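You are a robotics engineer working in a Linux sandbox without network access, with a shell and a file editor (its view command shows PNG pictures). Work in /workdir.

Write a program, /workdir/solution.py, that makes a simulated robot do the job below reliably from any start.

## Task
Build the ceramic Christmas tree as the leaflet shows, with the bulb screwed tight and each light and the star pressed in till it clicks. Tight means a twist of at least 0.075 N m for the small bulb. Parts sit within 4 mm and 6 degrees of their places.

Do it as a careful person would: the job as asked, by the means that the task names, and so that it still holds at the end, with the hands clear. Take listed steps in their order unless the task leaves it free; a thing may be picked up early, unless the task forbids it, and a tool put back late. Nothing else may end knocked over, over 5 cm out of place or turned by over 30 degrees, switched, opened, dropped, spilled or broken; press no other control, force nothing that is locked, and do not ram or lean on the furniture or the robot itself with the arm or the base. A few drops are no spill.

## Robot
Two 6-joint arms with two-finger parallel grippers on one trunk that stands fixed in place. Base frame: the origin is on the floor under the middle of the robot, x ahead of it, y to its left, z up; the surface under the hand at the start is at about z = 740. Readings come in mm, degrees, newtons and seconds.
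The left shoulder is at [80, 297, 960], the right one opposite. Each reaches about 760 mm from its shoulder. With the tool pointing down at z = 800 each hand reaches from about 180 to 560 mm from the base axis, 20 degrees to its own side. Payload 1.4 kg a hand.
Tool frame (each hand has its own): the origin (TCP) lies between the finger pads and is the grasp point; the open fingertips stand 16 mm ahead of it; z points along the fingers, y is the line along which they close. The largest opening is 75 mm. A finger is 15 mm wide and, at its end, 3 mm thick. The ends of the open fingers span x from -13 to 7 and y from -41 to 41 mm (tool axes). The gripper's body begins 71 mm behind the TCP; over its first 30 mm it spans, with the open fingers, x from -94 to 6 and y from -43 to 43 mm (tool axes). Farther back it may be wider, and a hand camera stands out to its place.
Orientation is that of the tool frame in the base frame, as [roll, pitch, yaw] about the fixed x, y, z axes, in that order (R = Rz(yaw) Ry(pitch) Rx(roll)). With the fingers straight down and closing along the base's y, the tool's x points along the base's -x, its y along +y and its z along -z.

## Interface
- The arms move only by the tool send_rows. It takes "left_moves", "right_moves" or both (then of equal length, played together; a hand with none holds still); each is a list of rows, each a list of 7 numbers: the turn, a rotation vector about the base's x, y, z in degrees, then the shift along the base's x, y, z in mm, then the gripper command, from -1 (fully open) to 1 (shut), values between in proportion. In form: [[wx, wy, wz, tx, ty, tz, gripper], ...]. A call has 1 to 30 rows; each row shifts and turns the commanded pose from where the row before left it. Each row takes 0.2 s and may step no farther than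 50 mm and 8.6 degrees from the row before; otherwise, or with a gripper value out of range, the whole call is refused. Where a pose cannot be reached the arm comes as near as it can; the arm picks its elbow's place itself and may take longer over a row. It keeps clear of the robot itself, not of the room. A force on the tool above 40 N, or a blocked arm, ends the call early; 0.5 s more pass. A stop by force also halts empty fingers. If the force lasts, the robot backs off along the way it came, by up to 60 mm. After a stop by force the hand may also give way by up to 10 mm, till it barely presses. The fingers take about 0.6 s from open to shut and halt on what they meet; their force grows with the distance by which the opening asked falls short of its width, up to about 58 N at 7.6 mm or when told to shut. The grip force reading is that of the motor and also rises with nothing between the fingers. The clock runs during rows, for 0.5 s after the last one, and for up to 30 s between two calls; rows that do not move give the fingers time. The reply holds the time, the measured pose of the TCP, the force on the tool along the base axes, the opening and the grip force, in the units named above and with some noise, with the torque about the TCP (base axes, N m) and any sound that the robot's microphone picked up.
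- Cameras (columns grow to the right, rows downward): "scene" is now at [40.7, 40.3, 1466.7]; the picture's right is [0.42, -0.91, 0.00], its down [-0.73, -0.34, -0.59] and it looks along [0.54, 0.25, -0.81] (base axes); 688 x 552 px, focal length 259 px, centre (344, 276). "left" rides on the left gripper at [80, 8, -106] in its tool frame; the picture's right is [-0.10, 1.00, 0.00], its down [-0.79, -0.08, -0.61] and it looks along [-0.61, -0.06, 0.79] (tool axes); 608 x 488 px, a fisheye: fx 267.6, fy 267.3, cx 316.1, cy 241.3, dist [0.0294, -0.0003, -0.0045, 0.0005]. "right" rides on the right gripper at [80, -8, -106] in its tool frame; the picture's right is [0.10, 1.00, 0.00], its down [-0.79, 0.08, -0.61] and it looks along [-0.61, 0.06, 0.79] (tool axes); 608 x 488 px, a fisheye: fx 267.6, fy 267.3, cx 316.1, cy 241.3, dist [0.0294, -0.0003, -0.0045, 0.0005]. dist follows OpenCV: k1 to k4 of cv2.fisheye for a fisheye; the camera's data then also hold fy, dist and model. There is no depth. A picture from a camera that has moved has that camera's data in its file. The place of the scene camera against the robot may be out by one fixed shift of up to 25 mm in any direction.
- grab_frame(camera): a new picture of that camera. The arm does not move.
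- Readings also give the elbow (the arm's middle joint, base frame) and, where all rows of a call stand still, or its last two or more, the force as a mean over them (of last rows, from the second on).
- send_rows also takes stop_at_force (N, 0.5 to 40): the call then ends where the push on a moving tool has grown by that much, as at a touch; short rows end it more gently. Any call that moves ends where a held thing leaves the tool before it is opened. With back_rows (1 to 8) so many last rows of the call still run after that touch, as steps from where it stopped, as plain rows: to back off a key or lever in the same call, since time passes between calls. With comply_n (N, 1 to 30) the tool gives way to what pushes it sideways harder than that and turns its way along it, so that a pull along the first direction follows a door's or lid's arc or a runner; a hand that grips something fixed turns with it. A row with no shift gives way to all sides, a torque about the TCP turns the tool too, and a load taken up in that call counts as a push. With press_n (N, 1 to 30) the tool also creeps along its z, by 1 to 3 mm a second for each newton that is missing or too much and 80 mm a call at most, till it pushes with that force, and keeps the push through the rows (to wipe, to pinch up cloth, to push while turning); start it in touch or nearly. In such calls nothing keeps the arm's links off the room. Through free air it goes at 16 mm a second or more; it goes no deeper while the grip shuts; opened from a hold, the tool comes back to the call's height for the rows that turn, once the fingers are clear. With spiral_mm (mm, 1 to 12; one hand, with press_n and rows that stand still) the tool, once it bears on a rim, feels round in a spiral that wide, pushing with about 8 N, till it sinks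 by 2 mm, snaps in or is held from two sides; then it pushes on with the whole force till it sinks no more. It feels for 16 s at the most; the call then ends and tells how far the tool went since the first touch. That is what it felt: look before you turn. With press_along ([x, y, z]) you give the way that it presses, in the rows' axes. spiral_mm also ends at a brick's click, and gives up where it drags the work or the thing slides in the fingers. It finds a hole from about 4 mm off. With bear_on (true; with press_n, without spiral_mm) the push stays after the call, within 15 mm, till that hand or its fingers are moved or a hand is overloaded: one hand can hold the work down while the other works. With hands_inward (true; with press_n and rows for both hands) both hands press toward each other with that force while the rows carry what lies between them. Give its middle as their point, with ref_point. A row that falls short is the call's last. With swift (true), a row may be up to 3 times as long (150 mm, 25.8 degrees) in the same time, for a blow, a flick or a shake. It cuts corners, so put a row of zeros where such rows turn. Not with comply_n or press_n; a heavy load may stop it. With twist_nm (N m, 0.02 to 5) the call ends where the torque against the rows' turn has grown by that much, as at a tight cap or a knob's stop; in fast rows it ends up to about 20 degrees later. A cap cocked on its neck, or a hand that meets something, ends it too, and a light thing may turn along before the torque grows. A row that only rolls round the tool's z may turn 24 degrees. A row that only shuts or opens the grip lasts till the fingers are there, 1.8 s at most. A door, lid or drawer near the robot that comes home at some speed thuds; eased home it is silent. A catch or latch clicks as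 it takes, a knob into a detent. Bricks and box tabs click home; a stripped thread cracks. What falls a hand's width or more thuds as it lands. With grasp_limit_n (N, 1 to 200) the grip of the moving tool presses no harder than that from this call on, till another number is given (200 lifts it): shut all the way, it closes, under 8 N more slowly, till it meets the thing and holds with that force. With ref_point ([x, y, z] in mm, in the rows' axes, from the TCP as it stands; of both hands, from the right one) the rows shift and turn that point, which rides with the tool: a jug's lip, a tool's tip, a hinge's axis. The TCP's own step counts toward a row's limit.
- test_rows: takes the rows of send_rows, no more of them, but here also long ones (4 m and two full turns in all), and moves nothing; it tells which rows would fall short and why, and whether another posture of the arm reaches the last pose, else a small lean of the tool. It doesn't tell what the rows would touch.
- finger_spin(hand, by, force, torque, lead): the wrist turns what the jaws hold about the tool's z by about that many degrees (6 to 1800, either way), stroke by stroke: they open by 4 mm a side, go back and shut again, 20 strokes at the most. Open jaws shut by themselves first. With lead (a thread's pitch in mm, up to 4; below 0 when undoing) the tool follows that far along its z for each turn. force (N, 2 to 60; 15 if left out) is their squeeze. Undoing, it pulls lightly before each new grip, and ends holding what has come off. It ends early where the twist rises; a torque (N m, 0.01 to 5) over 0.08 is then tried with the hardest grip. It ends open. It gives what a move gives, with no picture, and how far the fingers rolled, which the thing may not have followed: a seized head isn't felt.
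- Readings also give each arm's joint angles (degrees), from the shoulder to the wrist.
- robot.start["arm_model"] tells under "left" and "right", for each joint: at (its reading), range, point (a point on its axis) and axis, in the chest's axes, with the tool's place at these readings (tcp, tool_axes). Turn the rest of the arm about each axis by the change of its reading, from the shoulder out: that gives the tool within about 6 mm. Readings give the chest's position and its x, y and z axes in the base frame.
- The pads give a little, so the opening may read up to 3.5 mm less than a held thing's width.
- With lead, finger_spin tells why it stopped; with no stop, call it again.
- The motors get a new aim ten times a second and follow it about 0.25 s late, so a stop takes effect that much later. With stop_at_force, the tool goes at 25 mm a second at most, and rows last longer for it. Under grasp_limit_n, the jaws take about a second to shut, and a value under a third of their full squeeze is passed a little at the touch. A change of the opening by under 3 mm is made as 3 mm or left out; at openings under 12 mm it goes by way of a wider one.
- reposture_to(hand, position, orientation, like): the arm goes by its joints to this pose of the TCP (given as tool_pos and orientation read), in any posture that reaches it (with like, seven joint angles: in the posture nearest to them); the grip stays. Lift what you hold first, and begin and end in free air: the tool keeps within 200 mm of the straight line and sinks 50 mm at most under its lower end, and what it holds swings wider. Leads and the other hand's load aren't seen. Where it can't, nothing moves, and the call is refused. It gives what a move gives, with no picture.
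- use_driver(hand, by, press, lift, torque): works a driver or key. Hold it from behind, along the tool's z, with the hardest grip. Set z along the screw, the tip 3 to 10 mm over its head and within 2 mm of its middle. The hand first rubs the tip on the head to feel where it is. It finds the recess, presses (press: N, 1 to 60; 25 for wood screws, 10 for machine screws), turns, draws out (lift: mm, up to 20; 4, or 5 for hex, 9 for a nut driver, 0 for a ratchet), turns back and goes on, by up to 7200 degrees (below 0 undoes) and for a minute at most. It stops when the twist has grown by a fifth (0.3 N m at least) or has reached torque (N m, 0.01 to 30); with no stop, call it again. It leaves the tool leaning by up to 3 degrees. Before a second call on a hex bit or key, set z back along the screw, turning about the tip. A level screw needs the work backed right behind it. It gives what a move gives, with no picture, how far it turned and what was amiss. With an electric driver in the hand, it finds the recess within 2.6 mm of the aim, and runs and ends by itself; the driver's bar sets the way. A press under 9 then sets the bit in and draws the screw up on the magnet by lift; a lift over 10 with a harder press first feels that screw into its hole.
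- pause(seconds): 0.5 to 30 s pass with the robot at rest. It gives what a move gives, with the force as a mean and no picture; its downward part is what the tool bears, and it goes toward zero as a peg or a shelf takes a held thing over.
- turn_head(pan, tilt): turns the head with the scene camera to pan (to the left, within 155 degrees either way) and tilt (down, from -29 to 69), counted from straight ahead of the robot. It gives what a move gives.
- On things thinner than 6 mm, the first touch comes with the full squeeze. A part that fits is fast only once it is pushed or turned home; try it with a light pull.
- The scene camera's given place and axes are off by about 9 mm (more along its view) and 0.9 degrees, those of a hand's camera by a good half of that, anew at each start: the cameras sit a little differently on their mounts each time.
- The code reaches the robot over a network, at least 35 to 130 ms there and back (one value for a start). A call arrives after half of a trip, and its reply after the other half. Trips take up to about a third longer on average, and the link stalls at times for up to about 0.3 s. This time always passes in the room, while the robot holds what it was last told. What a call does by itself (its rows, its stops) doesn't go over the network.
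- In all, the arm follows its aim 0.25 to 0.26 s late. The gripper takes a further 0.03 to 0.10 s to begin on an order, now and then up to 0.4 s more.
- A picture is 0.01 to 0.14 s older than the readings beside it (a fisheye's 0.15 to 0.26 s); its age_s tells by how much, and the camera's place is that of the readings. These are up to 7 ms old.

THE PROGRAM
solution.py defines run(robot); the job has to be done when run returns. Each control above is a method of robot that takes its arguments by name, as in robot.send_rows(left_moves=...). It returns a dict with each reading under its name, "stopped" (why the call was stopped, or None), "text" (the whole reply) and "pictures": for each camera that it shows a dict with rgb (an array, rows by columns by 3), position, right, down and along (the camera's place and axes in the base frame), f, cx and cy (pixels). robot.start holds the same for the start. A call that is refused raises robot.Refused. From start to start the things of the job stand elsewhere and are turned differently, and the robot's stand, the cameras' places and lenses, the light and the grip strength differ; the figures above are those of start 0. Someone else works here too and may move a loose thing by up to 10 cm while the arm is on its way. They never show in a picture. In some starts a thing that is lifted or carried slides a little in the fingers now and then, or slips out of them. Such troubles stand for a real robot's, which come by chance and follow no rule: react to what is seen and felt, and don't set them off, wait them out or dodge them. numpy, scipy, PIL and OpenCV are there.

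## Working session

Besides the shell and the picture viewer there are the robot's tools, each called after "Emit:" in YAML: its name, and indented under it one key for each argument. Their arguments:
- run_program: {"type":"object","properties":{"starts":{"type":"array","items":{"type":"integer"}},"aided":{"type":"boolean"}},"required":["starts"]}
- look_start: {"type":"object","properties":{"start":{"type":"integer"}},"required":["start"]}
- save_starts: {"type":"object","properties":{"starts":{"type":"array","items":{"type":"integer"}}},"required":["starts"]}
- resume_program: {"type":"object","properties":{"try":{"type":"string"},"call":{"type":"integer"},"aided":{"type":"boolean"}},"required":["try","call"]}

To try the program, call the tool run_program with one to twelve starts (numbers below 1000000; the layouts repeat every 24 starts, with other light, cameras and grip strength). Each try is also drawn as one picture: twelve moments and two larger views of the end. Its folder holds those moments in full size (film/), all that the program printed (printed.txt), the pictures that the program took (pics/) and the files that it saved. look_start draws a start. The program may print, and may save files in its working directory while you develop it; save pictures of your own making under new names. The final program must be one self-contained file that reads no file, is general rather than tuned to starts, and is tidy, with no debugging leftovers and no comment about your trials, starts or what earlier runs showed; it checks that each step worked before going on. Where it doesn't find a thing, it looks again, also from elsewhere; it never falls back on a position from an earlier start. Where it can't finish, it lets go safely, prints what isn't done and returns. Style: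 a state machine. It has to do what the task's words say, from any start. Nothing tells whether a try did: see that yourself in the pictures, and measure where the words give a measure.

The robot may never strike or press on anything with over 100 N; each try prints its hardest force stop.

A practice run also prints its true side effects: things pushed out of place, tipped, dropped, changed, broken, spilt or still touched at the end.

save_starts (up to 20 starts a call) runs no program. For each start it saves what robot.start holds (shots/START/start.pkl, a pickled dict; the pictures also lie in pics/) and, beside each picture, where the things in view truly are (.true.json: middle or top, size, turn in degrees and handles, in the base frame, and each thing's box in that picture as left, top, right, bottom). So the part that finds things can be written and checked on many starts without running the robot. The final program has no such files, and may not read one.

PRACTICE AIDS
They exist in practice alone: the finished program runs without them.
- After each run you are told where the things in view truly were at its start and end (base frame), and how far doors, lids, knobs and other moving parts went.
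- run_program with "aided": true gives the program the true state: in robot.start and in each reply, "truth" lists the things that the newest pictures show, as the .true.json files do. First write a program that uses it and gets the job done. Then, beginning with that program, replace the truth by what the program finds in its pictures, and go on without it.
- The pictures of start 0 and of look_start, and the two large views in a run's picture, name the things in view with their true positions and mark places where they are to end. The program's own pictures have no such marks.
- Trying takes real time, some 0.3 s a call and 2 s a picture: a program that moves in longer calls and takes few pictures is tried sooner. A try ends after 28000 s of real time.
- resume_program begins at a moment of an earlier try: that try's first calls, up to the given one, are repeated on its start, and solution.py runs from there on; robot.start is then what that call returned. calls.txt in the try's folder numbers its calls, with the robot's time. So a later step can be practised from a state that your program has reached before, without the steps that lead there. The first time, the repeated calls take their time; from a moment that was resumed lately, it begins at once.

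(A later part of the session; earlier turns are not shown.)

```bash
cd /workdir/dev; cat src/10_geometry.py src/20_arm.py src/25_view.py
```

```text
import collections
import copy
import heapq
import itertools

import cv2
import numpy as np
from scipy.spatial.distance import cdist
from scipy.spatial.transform import Rotation

# ---------------------------------------------------------------- geometry

UP = np.array([0.0, 0.0, 1.0])
TABLE = 740.0


def turn(vector):
    """Rotation matrix of a rotation vector in degrees."""
    return cv2.Rodrigues(np.radians(np.asarray(vector, float)))[0]


def turn_of(matrix):
    """Rotation vector, in degrees, of a rotation matrix."""
    return Rotation.from_matrix(matrix).as_rotvec(degrees=True)


def unit(v):
    v = np.asarray(v, float)
    return v / np.linalg.norm(v, axis=-1, keepdims=True)


def cross(a, b):
    return np.array([a[1] * b[2] - a[2] * b[1], a[2] * b[0] - a[0] * b[2], a[0] * b[1] - a[1] * b[0]])


def heading(degrees):
    return np.array([np.cos(np.radians(degrees)), np.sin(np.radians(degrees)), 0.0])


def bearing(v):
    return float(np.degrees(np.arctan2(v[1], v[0])))


def apart(a, b):
    """Distance between two places as seen from above."""
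    return float(np.hypot(a[0] - b[0], a[1] - b[1]))


def wrap(angle, period=360.0):
    return (angle + period / 2) % period - period / 2


def either_way(*sizes):
    return [0] + [sign * size for size in sizes for sign in (1, -1)]


def frame_along(axis):
    """Some rotation whose z is the given axis."""
    axis = unit(axis)
    x = unit(cross(np.eye(3)[np.argmin(np.abs(axis))], axis))
    return np.array([x, cross(axis, x), axis]).T


def attitude(yaw, pitch=0.0, roll=0.0):
    """Tool rotation: fingers down, leaned toward the heading yaw by pitch, the camera trailing."""
    return turn([0, 0, yaw]) @ turn([0, -pitch, 0]) @ turn([roll, 0, 0]) @ np.diag([-1.0, 1.0, -1.0])


def least_squares(residual, x, step, rounds=5):
    """Gauss-Newton with forward differences of the given steps."""
    x = np.array(x, float)
    for _ in range(rounds):
        r = residual(x)
        jac = np.array([residual(x + e) - r for e in np.diag(step)]).T
        x = x - step * np.linalg.lstsq(jac, r, rcond=None)[0]
    return x, residual(x)


# ---------------------------------------------------------------- arms

JOINTS = [0, 1, 3, 4, 5, 6]
STRAIGHT = 17.0  # degrees at which the elbow is all but straight
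DEAD_BAND = np.array([0.05, 0.2, 0.15, 0.45, 0.45, 0.45])  # degrees by which friction holds each joint back
PLAY = np.array([0.07, 0.0, 0.0, 0.03, 0.09, 0.08])  # degrees of backlash behind each motor
STIFFNESS = np.array([6.5, 6.5, 6.5, 0.21, 0.18, 0.18])  # N m a degree between aim and motor
SAG = np.array([0.0, 0.045, 0.0, 0.42, 1.1, 0.0])  # degrees a N m between motor and link, under the arm's weight
YIELD = np.array([0.02, 0.02, 0.02, 0.85, 1.5, 0.0])  # the same under a load on the tool
# Calibration: joint offsets, camera shift and turn on its mount, shift and lean of the arm's foot.
SPREAD = np.array([2.5, 2.5, 2.5, 2.5, 2.5, 2.5, 6, 6, 6, 1.5, 1.5, 1.5, 10, 10, 5, 1, 1])
PAD = np.array([0.0, 0.0, 10.0])


def balls(*chains):
    """Balls as rows of x, y, z and radius, from chains given by their first ball, last ball and count."""
    return np.concatenate([np.linspace(first, last, count) for first, last, count in chains])


NO_BALLS = np.zeros((0, 4))
FINGER = balls(((5, 1.5, 15, 1.5), (-5, 1.5, 15, 1.5), 3),
               ((5, 1, 7, 1), (5, 1, -70, 1), 9), ((5, 4, 7, 1), (5, 21, -65, 1), 9),
               ((-11, 1, 8, 1), (-60, 1, -39, 1), 8), ((-11, 3.5, 8, 1), (-60, 9, -39, 1), 8),
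               ((-68, 1, -44, 1), (-93, 1, -53, 1), 4), ((-68, 10, -44, 1), (-93, 13, -53, 1), 4),
               ((-8, 6, -15, 5), (-30, 10, -60, 10), 4), ((-45, 7, -50, 7), (-87, 7, -63, 7), 4))
HAND = balls(((-10, -38, -85, 14), (-10, 38, -85, 14), 5), ((-78, -38, -85, 14), (-78, 38, -85, 14), 5),
             ((-44, 0, -105, 42), (-44, 0, -240, 48), 5), ((-10, 0, -115, 6), (65, 0, -113, 10), 7))


class Arm:
    """Kinematics of one arm, both as its motors read it and as it truly stands."""

    def __init__(self, name, start):
        self.name, self.side = name, 1 if name == "left" else -1
        model, chest = start["arm_model"][name], np.array(start["chest position"], float)
        self.home = np.array(model["at"], float)[JOINTS]
        self.limits = np.array(model["range"], float)[JOINTS]
        self.points = np.array(model["point"], float)[JOINTS] + chest
        self.axes = unit(np.array(model["axis"], float)[JOINTS])
        self.tcp = np.array(model["tcp"], float) + chest
        self.tool = Rotation.from_matrix(np.array(model["tool_axes"]).T).as_matrix()
        self.foot = self.points[0]
        self.calibration, self.gains = np.zeros(17), None
        self.q, self.drift, self.grip = self.home.copy(), np.zeros(6), -1.0
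        self.lag, self.push = {1: DEAD_BAND.copy(), -1: -DEAD_BAND}, None
        self.read(start)
        self.aim = self.q.copy()
        self.let_go()
        position, rotation = self.forward(self.q)
        picture = start["pictures"][name]
        self.lens_at = rotation.T @ (np.array(picture["position"]) - position)
        self.lens_axes = rotation.T @ picture_axes(picture)

    def chain(self, q):
        rotation, shift, points, axes = np.eye(3), np.zeros(3), [], []
        for point, axis, angle in zip(self.points, self.axes, q - self.home):
            points.append(rotation @ point + shift)
            axes.append(rotation @ axis)
            step = turn(axis * angle)
            shift = shift + rotation @ (point - step @ point)
            rotation = rotation @ step
        return rotation @ self.tcp + shift, rotation @ self.tool, np.array(points), np.array(axes)

    def forward(self, q):
        return self.chain(q)[:2]

    def inverse(self, position, rotation, q):
        """Joint angles near q for a pose as read, and what is left of the error."""
        q, weight, left = np.array(q, float), np.array([1, 1, 1, 4, 4, 4.0]), []
        for _ in range(30):
            at, facing, points, axes = self.chain(q)
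            miss = cv2.Rodrigues(rotation @ facing.T)[0][:, 0]
            error = np.r_[position - at, np.degrees(miss)] * weight
            left.append(np.linalg.norm(error))
            if left[-1] < 0.01 or (len(left) > 8 and left[-1] > 0.9 * left[-4]):
                break
            jac = np.vstack([np.radians(np.cross(axes, at - points).T), axes.T]) * weight[:, None]
            step = np.linalg.solve(jac.T @ jac + (0.002 + 0.05 * min(left[-1], 20)) * np.eye(6), jac.T @ error)
            q = np.clip(q + step * min(1, 25 / np.abs(step).max()), *self.limits.T)
        return q, left[-1]

    def read(self, reply):
        """Take new readings, and from their change the side on which each joint's play lies."""
        self.force = np.array(reply[self.name + "_ft_force"], float)
        self.gap = float(reply[self.name + "_finger_gap"])
        rotation = Rotation.from_euler("xyz", reply[self.name + "_orientation"], degrees=True).as_matrix()
        rough = np.array(reply[self.name + "_joint angles"], float)[JOINTS]
        q = self.inverse(np.array(reply[self.name + "_tool_pos"], float), rotation, rough)[0]
        self.drift = np.clip(self.drift + np.where(np.abs(q - self.q) > 0.08, q - self.q, 0) / 0.12, -1, 1)
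        self.q = q

    def torques(self, q, force, point=PAD):
        """What each joint has to give for a point of the tool to exert a force."""
        at, facing, points, axes = self.chain(q)
        return np.cross(axes, at + facing @ point - points) @ force / 1000

    def effort(self):
        """What each joint gives toward a push."""
        return (self.aim - self.q) * STIFFNESS * bool(self.push)

    def bend(self, q, drift):
        """How far the links lie from the motors under their weight and that of the load, and by their play."""
        at, facing, points, axes = self.chain(q)
        centres = np.vstack([(points[1:5] + points[2:6]) / 2, at + facing @ [-38, 0, -105], at + facing @ PAD])
        weights = np.array([11.8, 8.8, 4.4, 3.9, 6.9, self.weight]) / 1000
        torque = np.zeros(6)
        for i in (1, 3, 4):
            torque[i] = axes[i] @ cross(UP, weights[i - 1:] @ (centres[i - 1:] - points[i]))
        return SAG * torque - PLAY * drift

    def true_pose(self, bent, calibration):
        position, rotation = self.forward(bent + calibration[:6])
        lean = turn([calibration[15], calibration[16], 0])
        return self.foot + lean @ (position - self.foot) + calibration[12:15], lean @ rotation

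    def pose(self, q=None):
        """True pose of the tool, now or at the given motor angles."""
        drift = self.drift if q is None else 0.0
        q = self.q if q is None else q
        return self.true_pose(q + self.bend(q, drift), self.calibration)

    def where(self, point):
        """True place of a point of the tool."""
        position, rotation = self.pose()
        return position + rotation @ point

    def mount(self, calibration=None):
        """True place and axes of the camera in the tool frame."""
        c = self.calibration if calibration is None else calibration
        return self.lens_at + c[6:9], turn(c[9:12]) @ self.lens_axes

    def solve(self, position, rotation, seed=None, spare=1.0):
        """Motor angles for a true pose, or None where it lies out of reach."""
        c = self.calibration
        lean = turn([c[15], c[16], 0]).T
        position = self.foot + lean @ (np.asarray(position, float) - c[12:15] - self.foot)
        bent, error = self.inverse(position, lean @ rotation, self.home if seed is None else seed)
        q = bent - c[:6]
        margin = min((q - self.limits[:, 0]).min(), (self.limits[:, 1] - q).min(), (q[2] - STRAIGHT) / 4)
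        if error > 0.3 or margin < spare:
            return None
        return q - self.bend(q, 0.0)

    def hand(self, position, rotation, gap):
        """Balls that cover the hand at a pose."""
        finger = FINGER + [0, gap / 2, 0, 0]
        return placed(np.vstack([finger, finger * [1, -1, 1, 1], HAND, [*self.lens_at, 16]]), position, rotation)

    def body(self, q, gap=None):
        """Balls that cover the hand, its load and, last, the forearm."""
        points = self.chain(q)[2] + self.calibration[12:15]
        forearm = balls(((*points[2], 50), (*points[3], 48), 6))
        pose = self.pose(q)
        return np.vstack([self.hand(*pose, self.gap if gap is None else gap), placed(self.bulk, *pose), forearm])

    def take_up(self, thing, hold):
        """Note that the hand holds a thing, and how that lies in it: the fingers have drawn it to their middle."""
        position, rotation = self.pose()
        self.held, self.hold, self.held_axes = thing, hold, rotation.T @ thing.axes
        self.held_at = rotation.T @ (thing.foot - position) - [0, rotation[:, 1] @ (thing.middle - position), 0]
        self.bulk, self.taken_from = placed(thing.bulk(), self.held_at, self.held_axes), thing.foot.copy()

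    def holding_upright(self, foot, yaw):
        """Pose of the tool, at a heading, with which what it holds stands upright on a place."""
        down = -self.held_axes[:, 2]
        rotation = attitude(yaw, np.degrees(np.arctan2(down[0], down[2])))
        return foot - rotation @ self.held_at, rotation

    def let_go(self):
        self.held, self.weight, self.bulk = None, 0.0, NO_BALLS


def placed(rows, position, rotation):
    return np.c_[rows[:, :3] @ rotation.T + position, rows[:, 3]]


def picture_axes(picture):
    return Rotation.from_matrix(np.array([picture["right"], picture["down"], picture["along"]]).T).as_matrix()


# ---------------------------------------------------------------- pictures

class View:
    """One picture of a hand's fisheye camera, with the pose it was taken from."""

    def __init__(self, picture, arm):
        self.arm, self.rgb = arm, np.asarray(picture["rgb"], np.float32)
        self.focal = np.array([picture["f"], picture["fy"]], float)
        self.centre = np.array([picture["cx"], picture["cy"]], float)
        self.dist = np.array(picture["dist"], float)
        q = arm.inverse(arm.forward(arm.q)[0], picture_axes(picture) @ arm.lens_axes.T, arm.q)[0]
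        self.bent = q + arm.bend(q, arm.drift) - YIELD * arm.effort()
        self.place()
        if arm.gains is None:
            arm.gains = white_balance(self)
        self.rgb = self.rgb * arm.gains

    def place(self, calibration=None):
        """Work out where tool and camera truly stood."""
        calibration = self.arm.calibration if calibration is None else calibration
        self.tool_at, self.tool_axes = self.arm.true_pose(self.bent, calibration)
        at, axes = self.arm.mount(calibration)
        self.at, self.axes = self.tool_at + self.tool_axes @ at, self.tool_axes @ axes

    def stretch(self, angle):
        k, square = self.dist, angle * angle
        return 1 + square * (k[0] + square * (k[1] + square * (k[2] + square * k[3])))

    def project(self, points):
        local = (np.asarray(points, float) - self.at) @ self.axes
        radius = np.hypot(local[..., 0], local[..., 1])
        angle = np.minimum(np.arctan2(radius, local[..., 2]), 1.6)
        scale = angle * self.stretch(angle) / np.maximum(radius, 1e-9)
        return local[..., :2] * scale[..., None] * self.focal + self.centre

    def rays(self, pixels):
        flat = (np.asarray(pixels, float) - self.centre) / self.focal
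        radius = np.linalg.norm(flat, axis=-1)
        angle = radius
        for _ in range(5):
            angle = radius / self.stretch(angle)
        scale = np.sin(angle) / np.maximum(radius, 1e-9)
        return np.concatenate([flat * scale[..., None], np.cos(angle)[..., None]], -1) @ self.axes.T

    def on_level(self, pixels, z):
        rays = self.rays(pixels)
        return self.at + rays * ((z - self.at[2]) / np.minimum(rays[..., 2], -1e-3))[..., None]

    def sample(self, points):
        """Colours seen at an array (rows by columns) of points."""
        pixels = self.project(points).astype(np.float32)
        return cv2.remap(self.rgb, pixels[..., 0], pixels[..., 1], cv2.INTER_LINEAR)

    def plan(self, middle, reach, step):
        """The level through middle as seen from above, and the point under each of its pixels."""
        span = np.arange(-reach, reach + step / 2, step)
        points = np.stack([*np.meshgrid(span, span, indexing="ij"), np.zeros((len(span),) * 2)], -1) + middle
        return self.sample(points), points


def white_balance(view):
    """Gains that make the table a neutral grey."""
    patch = view.plan(np.array([480.0, 130.0, TABLE]), 180, 5)[0].reshape(-1, 3)
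    level = patch.mean(1)
    grey = patch[(level > 90) & (level < 245) & (np.ptp(patch, axis=1) < 0.3 * level)]
    white = np.median(grey, 0) if len(grey) > 100 else np.ones(3)
    return (white.mean() / white).astype(np.float32)


def disc(radius, step, inner=0.0, sector=None):
    """Averaging kernel over a disc, a ring or a sixth of a ring."""
    half = int(np.ceil(radius / step))
    x, y = np.mgrid[-half:half + 1, -half:half + 1] * step
    r = np.hypot(x, y)
    weight = np.clip((radius - r) / step + 0.5, 0, 1) * np.clip((r - inner) / step + 0.5 + (inner == 0), 0, 1)
    if sector is not None:
        weight = weight * (np.abs(wrap(np.degrees(np.arctan2(y, x)) - 60 * sector)) <= 30)
    return (weight / weight.sum()).astype(np.float32)


def peaks(score, points, least, apart):
    """Places of a map's local maxima, to a fraction of a pixel, strongest first."""
    top = (score >= cv2.dilate(score, np.ones((apart, apart), np.uint8))) & (score > least)
    top[:1], top[-1:], top[:, :1], top[:, -1:] = False, False, False, False
    found = []
    for i, j in sorted(zip(*np.nonzero(top)), key=lambda ij: -score[ij]):
        place = points[i, j].copy()
        for a, b in ((1, 0), (0, 1)):
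            low, mid, high = score[i - a, j - b], score[i, j], score[i + a, j + b]
            place += (points[i + a, j + b] - points[i, j]) * 0.5 * (high - low) / max(2 * mid - low - high, 1e-6)
        found.append(place)
    return np.array(found).reshape(-1, 3)
```

```bash
cd /workdir/dev; cat src/27_outline.py src/28_things.py
```

```text
# ---------------------------------------------------------------- outlines

def lathe(*profiles):
    """A round shape as convex pieces, each from a list of (distance along z, radius)."""
    angles = np.arange(32) * np.pi / 16
    return [np.array([(r * np.cos(a), r * np.sin(a), s) for s, r in profile for a in angles]) for profile in profiles]


def star_point(angle):
    """One of the star's five points as a convex piece. The star's plane is that of x and z."""
    corners = [(0, 0), (angle - 36, 9.2), (angle, 20.5), (angle + 36, 9.2)]
    return np.array([(r * heading(a)[1], y, 36 + r * heading(a)[0]) for a, r in corners for y in (-3.5, 3.5)])


PEG = [(0, 2.0), (0.7, 2.45), (12, 2.45)]
LIGHT_BODY = [(11.5, 5.6), (14, 5.85), (23, 5.85), (26, 5.45), (29, 4.85), (32, 4.15), (35, 3.05), (38, 1.7), (40, 0.5)]
BULB_CAP = [(0, 4.6), (1, 5.5), (11, 5.5)]
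BULB_GLASS = [(11, 7.0), (16, 9.2), (22, 10.7), (28, 11), (34, 10.4), (40, 8.6), (46, 6), (50, 3.8), (51, 2)]
STAR_NECK = [(11.5, 5.3), (28, 3.4)]
SOCKET = lathe([(-12.6, 7.3), (0, 7.3)])
WELL = lathe([(0, 20.3)])
SOCKET_HOLE = lathe([(-0.6, 2.9)])


def tint(rgb, colour):
    """How much of a colour each pixel holds."""
    red, green, blue = np.moveaxis(rgb, -1, 0)
    if colour == "red":
        return np.maximum(red - 1.45 * np.maximum(green, blue), 0)
    if colour == "yellow":
        return np.maximum(np.minimum(red, green) - blue - 0.9 * np.abs(red - green), 0)
    if colour == "gold":
        return np.maximum(np.minimum(red, green) - blue, 0)
    if colour == "blue":
        return np.maximum(blue - np.maximum(red, green), 0)
    if colour == "green":
        return np.maximum(green - np.maximum(red, blue), 0)
    if colour == "cream":
        return np.minimum(blue + 3 * (red - blue), 3 * blue - red)
    return rgb.min(-1) * (1 if colour == "white" else -1)


def outline(view, shape, origin, axes=np.eye(3)):
    """Points on the outline of a shape in a picture, and the outward direction at each of them."""
    pieces = []
    for piece in shape:
        points = origin + piece @ axes.T
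        hull = points[cv2.convexHull(view.project(points).astype(np.float32), returnPoints=False)[:, 0]]
        pieces.append((hull, view.project(hull)))
    samples, normals = [], []
    for hull, pixels in pieces:
        sides = np.roll(pixels, -1, 0) - pixels
        lengths = np.hypot(*sides.T) + 1e-9
        ends = np.cumsum(lengths)
        along = np.linspace(0, ends[-1], int(np.clip(ends[-1] / 1.5, 12, 90)), endpoint=False)
        k = np.searchsorted(ends, along)
        points = hull[k] + (np.roll(hull, -1, 0) - hull)[k] * (1 - (ends[k] - along) / lengths[k])[:, None]
        free = [all(cv2.pointPolygonTest(other.astype(np.float32), tuple(map(float, pixel)), True) < -0.3
                    for _, other in pieces if other is not pixels) for pixel in view.project(points)]
        samples.append(points[free])
        normals.append((sides[k, ::-1] * [1, -1] / lengths[k, None])[free])
    return np.concatenate(samples), np.concatenate(normals)


def fit_edges(view, colour, points, normals, moves, rounds=4):
    """Shift an outline onto the edges of a colour by a blend of moves, each given at its full size.

    Returns the share of each move, the mean strength of the edges and the part of the outline that has one.
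    """
    pixels = view.project(points)
    flows = [(view.project(points + move) - view.project(points - move)) / 2 for move in moves]
    flows = np.array([*flows, normals])
    spans = np.linalg.norm(flows, axis=2).max(1)
    size = np.array(view.rgb.shape[1::-1])
    low = np.clip(pixels.min(0) - 1.5 * spans.sum() - 8, 0, size - 8).astype(int)
    high = np.clip(pixels.max(0) + 1.5 * spans.sum() + 8, low + 8, size).astype(int)
    image = tint(view.rgb[low[1]:high[1], low[0]:high[0]], colour)
    best, size = np.zeros(len(flows)), np.ones(len(flows))
    for _ in range(rounds):
        counts = np.clip(np.ceil(size * spans / 1.3), 2, (12, 12, 5)[len(moves) - 1]).astype(int)
        counts[-1] = 1
        smooth = cv2.GaussianBlur(image, (0, 0), np.clip(0.7 * (size * spans / counts).max(), 0.7, 3))
        axes = [np.linspace(-s, s, 2 * n + 1) for s, n in zip(size, counts)]
        grid = best + np.stack(np.meshgrid(*axes), -1).reshape(-1, len(flows))
        at = (pixels - low + np.tensordot(grid, flows, 1)).astype(np.float32)
        slope = -sum(cv2.remap(cv2.Scharr(smooth, -1, 1 - k, k, scale=1 / 32), at[..., 0], at[..., 1],
                               cv2.INTER_CUBIC) * normals[:, k] for k in range(2))
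        score = (slope / np.sqrt(np.abs(slope) + 3)).mean(1)
        best, size, edges = grid[score.argmax()], 0.8 * size / np.maximum(counts, 2), slope[score.argmax()]
    return best[:-1], score.max(), (edges > 2.0).mean()


def sight(view, colour, shape, origin, reach, axes=np.eye(3), bare=np.inf):
    """Find a shape within reach of origin, across the line of sight. Returns its place and the edges' part.

    Only the lowest bare mm of the shape need to be in view.
    """
    across = frame_along(origin - view.at)[:, :2].T * reach
    points, normals = outline(view, shape, origin, axes)
    shown = (points - origin) @ axes[:, 2] < bare
    shares, _, part = fit_edges(view, colour, points[shown], normals[shown], across)
    return origin + shares @ across, part


def sight_end(view, piece, origin, axes):
    """Find a held piece's lower end. A fit close by goes before one farther off, which may be that of a thing behind."""
    for reach in (2, 4, 7, 12):
        place, part = sight(view, piece.end_colour, piece.end, origin, reach, axes, 12 if piece.kind == "bulb" else 9)
        if part > 0.6 and apart(place, origin) < reach:
            break
    return place, part


def crossing(first, a, second, b):
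    """Where the bearings of two sighted places cross, at the height that the first view gives."""
    u, v = a - first.at, b - second.at
    return first.at + u * np.linalg.solve(np.array([u[:2], -v[:2]]).T, (second.at - first.at)[:2])[0]


# ---------------------------------------------------------------- things

BOARD_TOP = 758.4
BOARD_HOLES = np.array([(40.0 * i, -34.0 * j, 0.0) for i in range(3) for j in range(6 - i)])
BOARD_MIDDLE, BOARD_HALF = np.array([55.0, -84.0, 0.0]), np.array([85.0, 105.0])
STAR_HOLE = np.array([120.0, -34.0, 0.0])
PEG_LENGTH = 11.5
COLOURS = ("red", "yellow", "blue")
NAMES = {"bulb": "bulb", "star": "star", **{colour: colour + " light" for colour in COLOURS}}


def on_board(board, points):
    """Points given from the board's first hole, in the base frame. A board is x, y and its turn."""
    return np.asarray(points, float) @ turn([0, 0, board[2]]).T + [board[0], board[1], BOARD_TOP]


def level_at(board, place, inset=0.0):
    """Height of what a thing lies on at a place: the board or the table."""
    local = (place - on_board(board, BOARD_MIDDLE)) @ turn([0, 0, board[2]])
    return BOARD_TOP if np.all(np.abs(local[:2]) < BOARD_HALF - inset) else TABLE


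class Piece:
    """A light, the bulb or the star: the end of its peg or cap, and its axes, z toward its tip."""

    def __init__(self, kind, foot, axes):
        self.kind, self.foot, self.axes = kind, np.array(foot, float), axes
        self.view, self.score, self.part, self.quality = None, 0.0, 0.0, 0.0
        self.shape, self.end, self.length, self.radius, self.waist, self.droop = FORMS.get(kind, FORMS["light"])
        self.colour, self.end_colour = {"bulb": ("cream", "gold"), "star": ("yellow",) * 2}.get(kind, (kind,) * 2)
        self.name, self.weight = NAMES[kind], 0.0

    @classmethod
    def laid(cls, kind, middle, yaw, level, on_edge=False):
        """A piece that lies on a level with its tip toward yaw. The star may also rest on two of its points."""
        piece = cls(kind, middle, np.eye(3))
        droop, height, roll = (-18.0, 16.9, 0) if on_edge else (piece.droop, piece.radius, 90)
        piece.axes = turn([0, 0, yaw]) @ turn([0, 90 + droop, 0]) @ turn([0, 0, roll])
        piece.foot = np.r_[middle[:2], level + height] - piece.waist * piece.axes[:, 2]
        return piece

    @classmethod
    def stood(cls, kind, mouth, yaw=0.0):
        """A piece that stands in a hole, which hides its peg."""
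        piece = cls(kind, mouth - PEG_LENGTH * UP, turn([0, 0, yaw]))
        piece.shape = piece.shape[1:]
        return piece

    @property
    def middle(self):
        return self.foot + self.waist * self.axes[:, 2]

    @property
    def lying(self):
        return bool(self.axes[2, 2] < 0.5)

    @property
    def yaw(self):
        return bearing(self.axes[:, 2 if self.lying else 0])

    @property
    def width(self):
        """Its size between the fingers: a star that lies flat is taken by two of its points."""
        return 39.0 if self.kind == "star" and abs(self.axes[2, 1]) > 0.5 else 2 * self.radius

    def grasp(self, yaw, pitch, slide=0.0):
        """Pose of the tool that takes it, slide mm toward its tip. Where it lies, the fingers go down to its level."""
        rotation, middle = attitude(yaw, pitch), self.middle + slide * self.axes[:, 2]
        if not self.lying:
            return middle - rotation @ ([0, 0, 10] if self.kind == "star" else [0.5, 0, 14]), rotation
        position = middle - rotation @ [np.clip(pitch / 5, 0, 6), 0, 16]
        position[2] = self.middle[2] - self.radius - (FINGER[:, :3] @ rotation[2] - FINGER[:, 3]).min()
        return position, rotation

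    def bulk(self):
        """Balls that cover it, in its own axes."""
        if self.kind == "star":
            return balls(((0, 0, 3, 3), (0, 0, 52, 5), 7), ((-16, 0, 41, 5), (16, 0, 41, 5), 5),
                         ((-10, 0, 23, 5), (10, 0, 23, 5), 2))
        return balls(((0, 0, 2, self.radius / 2), (0, 0, self.waist - 5, self.radius), 4),
                     ((0, 0, self.waist, self.radius), (0, 0, self.length - 3, self.radius / 2), 5))


# Shape, shape of the lower end, length, radius, where the fingers take it, and how far its tip hangs when it lies.
FORMS = {"light": (lathe(PEG, LIGHT_BODY), lathe(PEG, [*LIGHT_BODY[:2], (17, 5.85)]), 40.0, 5.85, 19.5, 0.0),
         "bulb": (lathe(BULB_GLASS), lathe(BULB_CAP), 51.0, 11.0, 26.0, 4.0),
         "star": (lathe(PEG, STAR_NECK) + [star_point(72 * k) for k in range(5)], lathe(PEG, STAR_NECK),
                  56.5, 3.5, 37.0, 2.0)}


class Tier:
    """The base or a tier of the tree: the middle of its foot and its axes, x toward its first socket."""

    def __init__(self, name, colour, count, ring, mouth, height, collar, shoulder, seat, weight):
        self.kind, self.name, self.colour, self.count, self.ring, self.mouth = "tier", name, colour, count, ring, mouth
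        self.height, self.collar, self.shoulder, self.seat, self.weight = height, collar, shoulder, seat, weight
        self.foot, self.axes, self.level, self.stacked, self.filled = None, np.eye(3), TABLE, False, []
        self.width = 2 * collar

    @property
    def yaw(self):
        return bearing(self.axes[:, 0])

    @property
    def middle(self):
        """Where the fingers take it."""
        return self.foot + UP * (self.height - (2 if self.collar > 10 else 5))

    @property
    def berth(self):
        """The opening with which fingers come to it and leave it where it stands in the tree."""
        return min(75, self.width + 35)

    @property
    def clearance(self):
        """From how high it has to come down on its seat: the lowest tier passes over the bulb."""
        return 75 if self.colour == COLOURS[0] else 42

    def grasp(self, yaw, pitch, slide=0.0):
        """Pose of the tool that takes it, slide mm higher. Fingers that reach far out take it with their ends."""
        rotation = attitude(yaw, pitch)
        return self.middle + slide * UP - rotation @ (PAD + [0, 0, 4 * (pitch > 70)]), rotation

    def at(self, place, sockets=1):
        """A copy that stands in the tree at a place with all its lights; with more sockets it covers any turn."""
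        ghost = copy.copy(self)
        ghost.foot, ghost.count = np.r_[place[:2], self.seat], self.count * sockets
        ghost.filled = range(ghost.count)
        return ghost

    def mouths(self):
        """Mouths of the sockets, in its own axes."""
        return np.array([self.ring * heading(360 * k / self.count) + self.mouth * UP for k in range(self.count)])

    def socket(self, number):
        """Where the mouth of a socket lies."""
        return self.foot + self.axes @ self.mouths()[number]

    def fittings(self):
        """Balls that cover the sockets and the lights in them, in its own axes."""
        rows = [[*(mouth + rise * UP), radius] for k, mouth in enumerate(self.mouths())
                for rise, radius in [(-6, 9)] + [(4, 6), (12, 6), (19, 5), (25, 3.5)] * (k in self.filled)]
        return np.array(rows).reshape(-1, 4)

    def bulk(self):
        rim = [[*((self.ring - 18) * heading(a) + 12 * UP), 12] for a in range(0, 360, 20)]
        return np.vstack([rim, [0, 0, 15, 15], self.fittings()])

    def distance(self, points):
        """About how far points lie from its body and collar."""
        r, z = np.hypot(*(points - self.foot)[:, :2].T), points[:, 2] - self.foot[2]
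        wide, narrow, low, high = self.ring - 6, self.shoulder, 24, self.height - (13 if self.collar > 10 else 22)
        slope = ((r - wide) * (high - low) + (z - low) * (wide - narrow)) / np.hypot(high - low, wide - narrow)
        body = np.maximum(np.maximum(r - wide, z - high), slope)
        return np.maximum(np.minimum(body, np.maximum(r - self.collar, z - self.height)), -z)


class Scene:
    """What is known to stand on the table."""

    def __init__(self):
        self.board, self.leaflet, self.extent, self.pieces = None, None, None, []
        self.base = Tier("base", None, 0, 78.0, 0.0, 47.0, 27.0, 52.0, TABLE, 10.0)
        self.tiers = [Tier("large tier", "red", 6, 89.0, 23.2, 72.0, 25.0, 39.0, 775.0, 4.3),
                      Tier("middle tier", "yellow", 5, 67.0, 22.7, 66.0, 17.0, 31.0, 833.0, 2.5),
                      Tier("small tier", "blue", 4, 46.5, 21.4, 82.0, 9.3, 14.0, 885.0, 1.5)]
        self.fitted, self.failures = [], []

    @property
    def top(self):
        """The topmost tier of the tree so far, or the base."""
        return [self.base, *[tier for tier in self.tiers if tier.stacked]][-1]

    @property
    def next_tier(self):
        return next(tier for tier in self.tiers if not tier.stacked)

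    def rounds(self):
        """The base and the tiers, as far as they have been found."""
        return [tier for tier in [self.base, *self.tiers] if tier.foot is not None]

    def loose(self, *kinds):
        return [piece for piece in self.pieces if piece.kind in kinds]

    def carry_along(self, tier):
        """The whole tree stands where this part of it does."""
        for thing in [self.base, *[tier for tier in self.tiers if tier.stacked], *self.fitted]:
            thing.foot[:2] = tier.foot[:2]

    def obstacles(self, *without):
        things = [t for t in self.rounds() + self.pieces + self.fitted * (self.base not in without) if t not in without]
        boxes = STAND + [self.leaflet] * (self.leaflet is not None)
        if self.extent is None:
            return Obstacles(things, boxes + [UNSEEN])
        return Obstacles(things, boxes + [(on_board(self.board, BOARD_MIDDLE), self.board[2], BOARD_HALF)])

    def places(self):
        """Level places to lay a piece on: on the board first, then on the table among where things were seen."""
        places = list(on_board(self.board, [(x, y, 0) for x in (10, 55, 100) for y in (-150, -105, -60, -20)]))
        (near, right), (_, left) = self.extent
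        table = [np.array([x, y, TABLE]) for x in np.arange(near + 20, 600, 45) for y in np.arange(right, left, 45)]
        table = [place for place in table if level_at(self.board, place, -35) == TABLE]
        return places + sorted(table, key=lambda place: apart(place, places[1]))


# Boxes that stand on the floor: the middle of the top, the turn and half the sides.
STAND = [(np.array([0.0, 0.0, 925.0]), 0.0, np.array([135.0, 350.0])),
         (np.array([0.0, 0.0, 885.0]), 0.0, np.array([178.0, 450.0]))]
UNSEEN = (np.array([500.0, 200.0, 825.0]), 0.0, np.array([400.0, 700.0]))


class Obstacles:
    """Things to keep clear of, and the balls of the other arm."""

    def __init__(self, things, boxes, arm=NO_BALLS):
        self.things, self.boxes, self.arm = things, boxes, arm
        self.tiers = [t for t in things if isinstance(t, Tier)]
        self.balls = np.vstack([NO_BALLS] + [placed(t.fittings() if t in self.tiers else t.bulk(), t.foot, t.axes)
                                             for t in things])

    def plus(self, things=(), arm=NO_BALLS):
        return Obstacles([*self.things, *things], self.boxes, arm)

    def room(self, body):
        """The least distance between the given balls and anything else."""
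        points = body[:, :3]
        distance = points[:, 2] - TABLE
        for top, yaw, half in self.boxes:
            local = (points - top) @ turn([0, 0, yaw])
            beyond = np.c_[np.abs(local[:, :2]) - half, local[:, 2]]
            outside = np.linalg.norm(np.maximum(beyond, 0), axis=1)
            distance = np.minimum(distance, outside + np.minimum(beyond.max(1), 0))
        for tier in self.tiers:
            distance = np.minimum(distance, tier.distance(points))
        return min((distance - body[:, 3]).min(), between(body, self.balls), between_arms(body, self.arm))


def between(first, second):
    """The least distance between two sets of balls."""
    return (cdist(first[:, :3], second[:, :3]) - first[:, 3:] - second[:, 3]).min(initial=1000.0)


def between_arms(first, second):
    """The same for two arms, less the wide berth that wrists and forearms are given."""
    berth = np.maximum.outer(*[np.interp(body[:, 3], (43, 48), (0, 65)) for body in (first, second)])
    return (cdist(first[:, :3], second[:, :3]) - first[:, 3:] - second[:, 3] - berth).min(initial=1000.0)
```

```bash
cd /workdir/dev; cat src/30_rig.py src/40_calibrate.py
```

```text
# ---------------------------------------------------------------- motion

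class Trouble(Exception):
    """A step went wrong in a way that a new attempt may mend."""


class Moved(Trouble):
    """A thing was seen to lie otherwise than was planned for."""


Push = collections.namedtuple("Push", "start lag point by")


class Rig:
    """Both arms and their cameras, driven in true coordinates and clear of what the scene holds."""

    def __init__(self, robot, scene):
        self.robot, self.scene, self.clicked = robot, scene, False
        self.left, self.right = Arm("left", robot.start), Arm("right", robot.start)
        self.arms = (self.left, self.right)

    def other(self, arm):
        return self.right if arm is self.left else self.left

    def call(self, control, **arguments):
        """Use one of the robot's controls and take in the reply."""
        try:
            reply = getattr(self.robot, control)(**arguments)
        except self.robot.Refused as refusal:
            raise Trouble(f"{control} was refused: {refusal}")
        if "left_tool_pos" in reply:
            for arm in self.arms:
                arm.read(reply)
        self.clicked |= any("heard" in line and ("snap" in line or "click" in line)
                            for line in reply["text"].splitlines())
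        return reply

    def look(self, arm):
        return View(self.call("grab_frame", camera=arm.name)["pictures"][arm.name], arm)

    def send(self, arm, aims, still, **options):
        """Lead the arm's aim through joint angles, one row each. Returns why it was stopped, or None."""
        poses = [arm.forward(q) for q in [arm.aim, *aims]]
        rows = [[*map(float, turn_of(b[1] @ a[1].T)), *map(float, b[0] - a[0]), arm.grip]
                for a, b in zip(poses, poses[1:] + poses[-1:] * still)]
        for first in range(0, len(rows), 30):
            reply = self.call("send_rows", **{arm.name + "_moves": rows[first:first + 30]}, **options)
            if reply["stopped"] or "out of reach" in reply["text"]:
                arm.aim, arm.push = arm.q.copy(), None
                return reply["stopped"] or "out of reach"
        arm.aim = np.array([arm.aim, *aims][-1])
        return None

    def play(self, arm, aims, still=2, **options):
        """The same, but an arm that has met something goes back the way it came, and any stop is trouble."""
        way = [arm.aim, *aims]
        fault = self.send(arm, aims, still, **options)
        if fault:
            passed = way[:np.argmin([np.linalg.norm(q - arm.q) for q in way])][::-1]
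            if passed and "left the tool" not in fault:
                self.send(arm, self.steps(arm, arm.q, passed[0], 15.0) + passed[1:], 2)
            raise Trouble(f"the {arm.name} arm was stopped: {fault}")

    @staticmethod
    def steps(arm, a, b, speed, ease=1.0):
        """Joint angles from a to b, in steps of at most speed mm that shrink toward the end with an ease over 1."""
        count = 1
        while True:
            path = [b + (a - b) * (1 - k / count) ** ease for k in range(count + 1)]
            poses = [arm.forward(q) for q in path]
            worst = max(max(np.linalg.norm(u[0] - v[0]) / speed,
                            np.linalg.norm(turn_of(u[1] @ v[1].T)) / min(8.0, speed / 3))
                        for u, v in zip(poses, poses[1:]))
            if worst <= 1:
                return path[1:]
            count = max(count + 1, int(count * worst))

    def lead(self, arm, angles, sides, speed, still=2, ease=1.0):
        """Bring the motors through the given angles, aiming past each by its lag to that side and for the load."""
        aims = [arm.aim]
        for k, (q, side) in enumerate(zip(angles, sides)):
            goal = q + np.where(side > 0, arm.lag[1], arm.lag[-1]) * np.abs(side)
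            goal += arm.torques(q, arm.weight * UP) / STIFFNESS
            aims += self.steps(arm, aims[-1], goal, speed, ease if k == len(angles) - 1 else 1.0)
        self.play(arm, aims[1:], still)

    def follow(self, arm, angles, speed, still=2, ease=1.0):
        sides = [np.clip((b - a) / DEAD_BAND, -1, 1) for a, b in zip([arm.q, *angles], angles)]
        self.lead(arm, angles, sides, speed, still, ease)

    @staticmethod
    def track(arm, poses, q):
        """Motor angles along true poses that follow each other closely."""
        angles = []
        for position, rotation in poses:
            q = arm.solve(position, rotation, q)
            if q is None:
                raise Trouble(f"a pose lies out of the {arm.name} arm's reach")
            angles.append(q)
        return angles

    def shift(self, arm, by, speed=12.0):
        """Move the tool along a straight line, which at the end of its reach bends toward the arm's foot."""
        position, rotation = arm.pose()
        ways = [by + back * unit(np.r_[(arm.foot - position)[:2], 0]) for back in (0, 8, 20, 40)]
        by = next((way for way in ways if arm.solve(position + way, rotation, arm.q) is not None), by)
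        shares = np.linspace(0, 1, 2 + int(np.linalg.norm(by) / 15))[1:]
        self.follow(arm, self.track(arm, [(position + k * by, rotation) for k in shares], arm.q), speed, 1)

    def descend(self, arm, position, rotation, drop, speed=8.0, free=True):
        """Come straight down on a pose. Each joint arrives from the same side every time, which makes it exact.

        Where the tool ends in free air, what it falls short by is learnt as the joints' lag.
        """
        heights = np.linspace(drop, 0, 2 + int(drop / 15))
        angles = self.track(arm, [(position + h * UP, rotation) for h in heights], arm.q)
        side = np.where(angles[-1] - angles[-2] < -0.5 * DEAD_BAND, -1, 1)
        angles = [q - 1.5 * side * DEAD_BAND * h / drop for q, h in zip(angles, heights)]
        self.lead(arm, angles[:1] + angles, [-side] + [side] * len(heights), speed)
        if free:
            for way, lag in arm.lag.items():
                lag += np.where(side == way, 0.4 * np.clip(angles[-1] - arm.q, -1, 1), 0)

    def drive(self, arm, point, stages, speed=10.0):
        """Go through stages of a shift from where the push began and a downward force on a point of the tool.

        The aim runs ahead by what motors and links give under that force, so the tool keeps its line and its lean.
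        """
        if arm.push is None:
            arm.push = Push(arm.q.copy(), arm.aim - arm.q, point, np.zeros(3))
        position, rotation = arm.pose(arm.push.start)
        aims = [arm.aim]
        for by, force in stages:
            begin, q = self.track(arm, [(position, rotation), (position + by, rotation)], arm.push.start)
            goal = arm.push.start + arm.push.lag + q - begin
            goal += arm.torques(q, -force * UP, point) * (1 / STIFFNESS + YIELD)
            aims += self.steps(arm, aims[-1], goal, speed if force > 5 or not force else 4.0)
        arm.push = arm.push._replace(by=np.array(by))
        self.play(arm, aims[1:], 1)

    def press(self, arm, force, point=PAD):
        """Bear down on a point of the tool just where it has come to stand."""
        arm.push = Push(arm.q - YIELD * (arm.aim - arm.q) * STIFFNESS, 0.0, point, np.zeros(3))
        self.drive(arm, point, [(np.zeros(3), force)])

    def ease(self, arm):
        """Take a push off."""
        if arm.push:
            self.drive(arm, arm.push.point, [(arm.push.by, 0)], 15.0)
        arm.push = None

    def jaws(self, arm, gap, force=200.0):
        """Open or shut the fingers to a gap, pressing no harder than force. Returns the gap reached."""
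        arm.grip = float(np.clip(1 - gap / 37.5, -1, 1))
        if self.send(arm, [], 4, grasp_limit_n=force):
            self.play(arm, [], 4, grasp_limit_n=force)
        return arm.gap

    def release(self, arm, gap, back=0.0):
        """Take any push off, open the fingers and draw them away."""
        self.ease(arm)
        self.jaws(arm, gap)
        arm.let_go()
        self.shift(arm, 30 * UP - back * arm.pose()[1][:, 2], 15)

    def leave_tree(self, arm):
        """Let go of the tree, if that is what the hand holds."""
        if isinstance(arm.held, Tier) and arm.held.stacked:
            self.release(arm, arm.held.berth)

    def route(self, arm, goal, obstacles):
        """Joint angles by way of which the arm comes clear to a goal, or None."""
        nodes = [arm.q, goal]
        for q, far in ((arm.q, goal), (goal, arm.q)):
            position, rotation = arm.pose(q)
            inward, onward = unit(np.r_[(arm.foot - position)[:2], 0]), np.r_[(arm.pose(far)[0] - position)[:2], 0]
            ways = [up * UP + back * inward for up, back in ((50, 0), (40, 60), (0, 70), (130, 20), (110, 130), (230, 90))]
            nodes += [arm.solve(position + way, rotation, q) for way in [*ways, 0.5 * onward]]
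            nodes.append(np.r_[q[0], self.rest(arm)[1:]])
        nodes = [q for q in nodes if q is not None]
        bodies = [arm.body(q) for q in nodes]
        rooms = [obstacles.room(body) for body in bodies[:2]]

        def length(a, b):
            return np.linalg.norm((a - b)[:, :3], axis=1).max()

        def clear(i, j):
            for share in np.linspace(1, 0, 2 + int(length(bodies[i], bodies[j]) / 15), endpoint=False):
                body = arm.body(nodes[i] + share * (nodes[j] - nodes[i]))
                needed = min(25, *[room - 3 + 0.1 * length(body, end) for room, end in zip(rooms, bodies)])
                if obstacles.room(body) < needed:
                    return False
            return True

        queue, reached = [(0.0, 0.0, [0])], set()
        while queue:
            _, cost, path = heapq.heappop(queue)
            if path[-1] in reached or (len(path) > 1 and not clear(*path[-2:])):
                continue
            if path[-1] == 1:
                return [nodes[k] for k in path[1:]]
            reached.add(path[-1])
            for k in set(range(len(nodes))) - reached:
                further = cost + 20 + length(bodies[path[-1]], bodies[k])
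                heapq.heappush(queue, (further + length(bodies[k], bodies[1]), further, path + [k]))
        return None

    @staticmethod
    def rest(arm):
        """Motor angles at which the arm is out of the other's way."""
        yaw = 35 * arm.side
        return arm.solve(np.r_[arm.foot[:2], 1010] + 250 * heading(yaw), attitude(yaw, 15))

    def park(self, arm):
        if isinstance(arm.held, Piece):
            raise Trouble(f"the hand with the {arm.held.name} is in the other's way")
        self.go(arm, self.rest(arm), insist=False)

    def reset(self, arm):
        self.park(arm)
        self.pin(arm)

    def pin(self, arm):
        """Give the arm its aim outright: a stop or a spin leaves it unknown where exactly the aim lies."""
        position, rotation = arm.forward(arm.aim)
        self.call("reposture_to", hand=arm.name, position=position.tolist(),
                  orientation=Rotation.from_matrix(rotation).as_euler("xyz", degrees=True).tolist(),
                  like=np.insert(arm.aim, 2, 0).tolist())

    def make_way(self, arm, angles):
        """Park the other arm if it stands where this one is to be."""
        other = self.other(arm)
        if min(between_arms(arm.body(q), other.body(other.q)) for q in angles) < 25:
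            self.park(other)

    def go(self, arm, goal, insist=True):
        """Travel to the given motor angles. To insist is to park the other arm where that is needed."""
        other = self.other(arm)
        self.leave_tree(arm)
        obstacles = self.scene.obstacles(arm.held, other.held if isinstance(other.held, Piece) else None)
        if insist:
            self.make_way(arm, [goal])
        path = self.route(arm, goal, obstacles.plus(arm=other.body(other.q)))
        if path is None and insist:
            self.park(other)
            path = self.route(arm, goal, obstacles.plus(arm=other.body(other.q)))
        if path is None:
            raise Trouble(f"the {arm.name} arm finds no clear way")
        self.follow(arm, path, 30.0 if arm.held else 45.0, 5, ease=1.8)

    def hover(self, arm, pose, *rises, insist=True):
        """Travel to a place straight above a pose, by the first of the rises that is within reach."""
        rise = next((rise for rise in rises if arm.solve(pose[0] + rise * UP, pose[1]) is not None), rises[-1])
        self.go(arm, self.track(arm, [(pose[0] + rise * UP, pose[1])], arm.home)[0], insist)

    def vantages(self, arm, target, distances, yaws=either_way(25, 50, 80), pitches=(15, 30, 0, 45)):
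        """Motor angles at which the camera has a free view of a target below the fingers."""
        obstacles = self.scene.obstacles(arm.held)
        screens = Obstacles(obstacles.things, [])
        for distance, yaw, pitch in itertools.product(distances, yaws, pitches):
            rotation = attitude(bearing(target - arm.foot) + yaw, pitch)
            camera = target - distance * unit(rotation @ [-0.22, 0, 1])
            q = arm.solve(camera - rotation @ arm.mount()[0], rotation, spare=7)
            if q is not None and obstacles.room(arm.body(q)) > 25:
                if screens.room(balls(((*camera, 0), (*(target + 70 * unit(camera - target)), 0), 15))) > 0:
                    yield q

    def view(self, arm, target, distances, **choice):
        """A picture of a target, or None where no vantage is free."""
        for q in self.vantages(arm, np.asarray(target, float), distances, **choice):
            self.go(arm, q)
            return self.look(arm)
        return None


# ---------------------------------------------------------------- calibration

FINGERTIPS = np.array([[5.5, -39.0, 16.0], [5.5, 39.0, 16.0]])


def wooden(rgb):
    red, green, blue = np.moveaxis(rgb, -1, 0)
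    return (red > 1.4 * blue) & (red < 3.6 * blue) & (red > 1.08 * green) & (red < 1.7 * green)


def rough_board(view):
    """Middle of the largest stretch of wood on the table, or None."""
    rgb, points = view.plan(np.array([500.0, -20.0, BOARD_TOP]), 340, 4)
    _, labels, stats, _ = cv2.connectedComponentsWithStats(wooden(rgb).astype(np.uint8))
    areas = stats[1:, cv2.CC_STAT_AREA] * 16
    return points[labels == 1 + areas.argmax()].mean(0) if areas.max(initial=0) > 12000 else None


def dark_holes(view, middle, reach):
    """Middles of the small dark holes in wood, level with the board's top."""
    rgb, points = view.plan(np.r_[middle[:2], BOARD_TOP], reach, 1.0)
    ring = np.array([cv2.filter2D(rgb, -1, disc(8.0, 1.0, 5.0, k)) for k in range(6)]) + 1
    red = ring[..., 0]
    wood = wooden(ring).all(0) & (red.min(0) > 0.72 * red.max(0))
    score = 1 - cv2.filter2D(rgb[..., 0], -1, disc(2.8, 1.0)) / red.mean(0)
    return peaks(np.where(cv2.dilate(wood.astype(np.uint8), np.ones((3, 3))) > 0, score, 0), points, 0.22, 11)


def match_board(holes):
    """Which of the board's holes these are: their places, their numbers and the board. Or None."""
    best, flat = None, holes[:, :2] @ [1, 1j]
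    grid = BOARD_HOLES[:, :2] @ [1, 1j]
    for a in flat:
        for b in flat:
            scale = (b - a) / (grid[2] - grid[0])
            if not 0.82 < abs(scale) < 1.2 or abs(np.angle(scale, deg=True)) > 60:
                continue
            for origin in grid[[0, 1, 6, 7, 11]]:
                local = (flat - a) / scale + origin
                for limit in (11, 7, 3):
                    distance = np.abs(local[:, None] - grid)
                    number, near = distance.argmin(1), distance.min(1) < limit
                    if near.sum() < 10:
                        break
                    terms = np.c_[flat.real, flat.imag, np.ones(len(flat))]
                    local = terms @ np.linalg.lstsq(terms[near], grid[number[near]], rcond=None)[0]
                else:
                    if best is None or near.sum() > best[0].sum():
                        best = near, number
    if best is None:
        return None
    near, number = best
    seen, known = flat[near], grid[number[near]]
    angle = np.angle(np.sum((seen - seen.mean()) * np.conj(known - known.mean())))
    origin = seen.mean() - known.mean() * np.exp(1j * angle)
    return holes[near], number[near], np.array([origin.real, origin.imag, np.degrees(angle)])


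def fingertips(views):
    """Pixels of the two open fingers' ends: what stays dark in all the views. Or None."""
    top, left = 160, 200
    bright = np.sort([view.rgb.max(2)[top:300, left:440] for view in views], 0)[-2]
    bright = cv2.resize(bright, None, fx=4, fy=4, interpolation=cv2.INTER_CUBIC)
    dark = bright < (np.percentile(bright, 5) + np.median(bright)) / 2
    _, labels, stats, _ = cv2.connectedComponentsWithStats(dark.astype(np.uint8))
    tips = []
    for label in 1 + np.argsort(-stats[1:, cv2.CC_STAT_AREA])[:2]:
        rows, columns = np.nonzero(labels[:stats[label, cv2.CC_STAT_TOP] + 8] == label)
        tips.append([(columns.mean() - 1.5) / 4 + left, (rows.mean() - 1.5) / 4 + top])
    tips = np.array(sorted(tips))
    return tips if len(tips) == 2 and 115 < tips[1, 0] - tips[0, 0] < 175 else None


def viewpoints(arm, target, count):
    """Motor angles, as unlike each other as may be, from which the camera sees the target."""
    random, found = np.random.default_rng(0), []
    for _ in range(250):
        yaw = bearing(target - arm.foot) + random.uniform(-85, 85)
        rotation = attitude(yaw, random.uniform(-15, 50), random.uniform(-25, 25))
        camera = target - unit(rotation @ [-0.22, 0, 1]) * random.uniform(200, 300)
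        position = camera - rotation @ arm.mount()[0]
        if min(position[2], camera[2]) > 885 and position[0] < 540:
            q = arm.solve(position, rotation, spare=3)
            if q is not None and q[3] > -50:
                found.append(q)
    chosen = found[:1]
    while len(chosen) < min(count, len(found)):
        chosen.append(max(found, key=lambda q: min(np.linalg.norm((q - c) * [2, 1, 1, 1, 1, 0.5]) for c in chosen)))
    return sorted(chosen, key=lambda q: q[0])


class Calibration:
    """Fits the arms, their cameras and the board to all the holes, lights and fingertips that pictures show."""

    def __init__(self, arms, views, middle):
        self.arms, self.board, self.marks, self.sightings, self.tips = arms, None, np.zeros((0, 3)), [], []
        for view in views:
            match = match_board(dark_holes(view, middle[view.arm], 190))
            if match is not None:
                self.sightings.append((view, view.project(match[0]), match[1]))
                self.board = match[2]
        if any(sum(view.arm is arm for view, _, _ in self.sightings) < 3 for arm in arms):
            raise Trouble("the board's holes are not seen well enough")
        self.adjust(views)
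        self.use_holes(views, 4)
        for arm in arms:
            own = [view for view in views if view.arm is arm]
            self.tips += [(own[0], pixels) for pixels in [fingertips(own)] if pixels is not None]
        if self.use_holes(views, 4) > 1.5 or len(self.sightings) < 0.6 * len(views):
            raise Trouble("the pictures of the board disagree")

    def use_holes(self, views, within, more=()):
        """Fit anew to the holes that lie near their expected places. Returns the mean error in pixels."""
        self.sightings = list(more)
        for view in views:
            holes = dark_holes(view, on_board(self.board, BOARD_MIDDLE), 135)
            distance = cdist(holes, on_board(self.board, BOARD_HOLES))
            near = distance.min(1) < within
            if near.sum() > 4:
                self.sightings.append((view, view.project(holes[near]), distance.argmin(1)[near]))
        return self.adjust(views)

    def use_lights(self, views, groups):
        """Fit anew with the lights that several pictures show, which carries the fit over the whole table."""
        groups = [[light for light in group if light.part > 0.9 and abs(wrap(light.yaw - group[0].yaw)) < 30]
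                  for group in groups if group[0].lying]
        groups = [group for group in groups if len(group) > 2]
        self.marks = np.array([group[0].middle for group in groups]).reshape(-1, 3)
        more = []
        for view in views:
            seen = {len(BOARD_HOLES) + k: light.middle
                    for k, group in enumerate(groups) for light in group if light.view is view}
            more += [(view, view.project(list(seen.values())), list(seen))] if seen else []
        self.use_holes(views, 13, more)

    def adjust(self, views):
        def residual(x):
            calibrations = dict(zip(self.arms, x[:34].reshape(2, 17)))
            points = np.vstack([on_board(x[34:37], BOARD_HOLES), np.c_[x[37:].reshape(-1, 2), self.marks[:, 2]]])
            parts = [c / SPREAD for c in calibrations.values()]
            for view, pixels, numbers in self.sightings:
                view.place(calibrations[view.arm])
                parts.append((view.project(points[numbers]) - pixels).ravel())
            for view, pixels in self.tips:
                view.place(calibrations[view.arm])
                parts.append(2 * (view.project(view.tool_at + FINGERTIPS @ view.tool_axes.T) - pixels).ravel())
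            return np.concatenate(parts)

        x = np.concatenate([*[arm.calibration for arm in self.arms], self.board, self.marks[:, :2].ravel()])
        step = np.r_[SPREAD / 100, SPREAD / 100, np.full(len(x) - 34, 0.05)]
        for tolerance in (100, 20, 5, 2, 1.5, 1.5):
            r = residual(x)
            jac = np.array([residual(x + e) - r for e in np.diag(step)]).T
            weight = np.r_[np.ones(34), 1 / (1 + (r[34:] / tolerance) ** 2)]
            x = x - step * np.linalg.solve((jac.T * weight) @ jac, (jac.T * weight) @ r)
        self.board = x[34:37]
        for arm, calibration in zip(self.arms, x[:34].reshape(2, 17)):
            arm.calibration = calibration
        errors = residual(x)[34:]
        for view in views:
            view.place()
        return np.abs(errors).mean()
```

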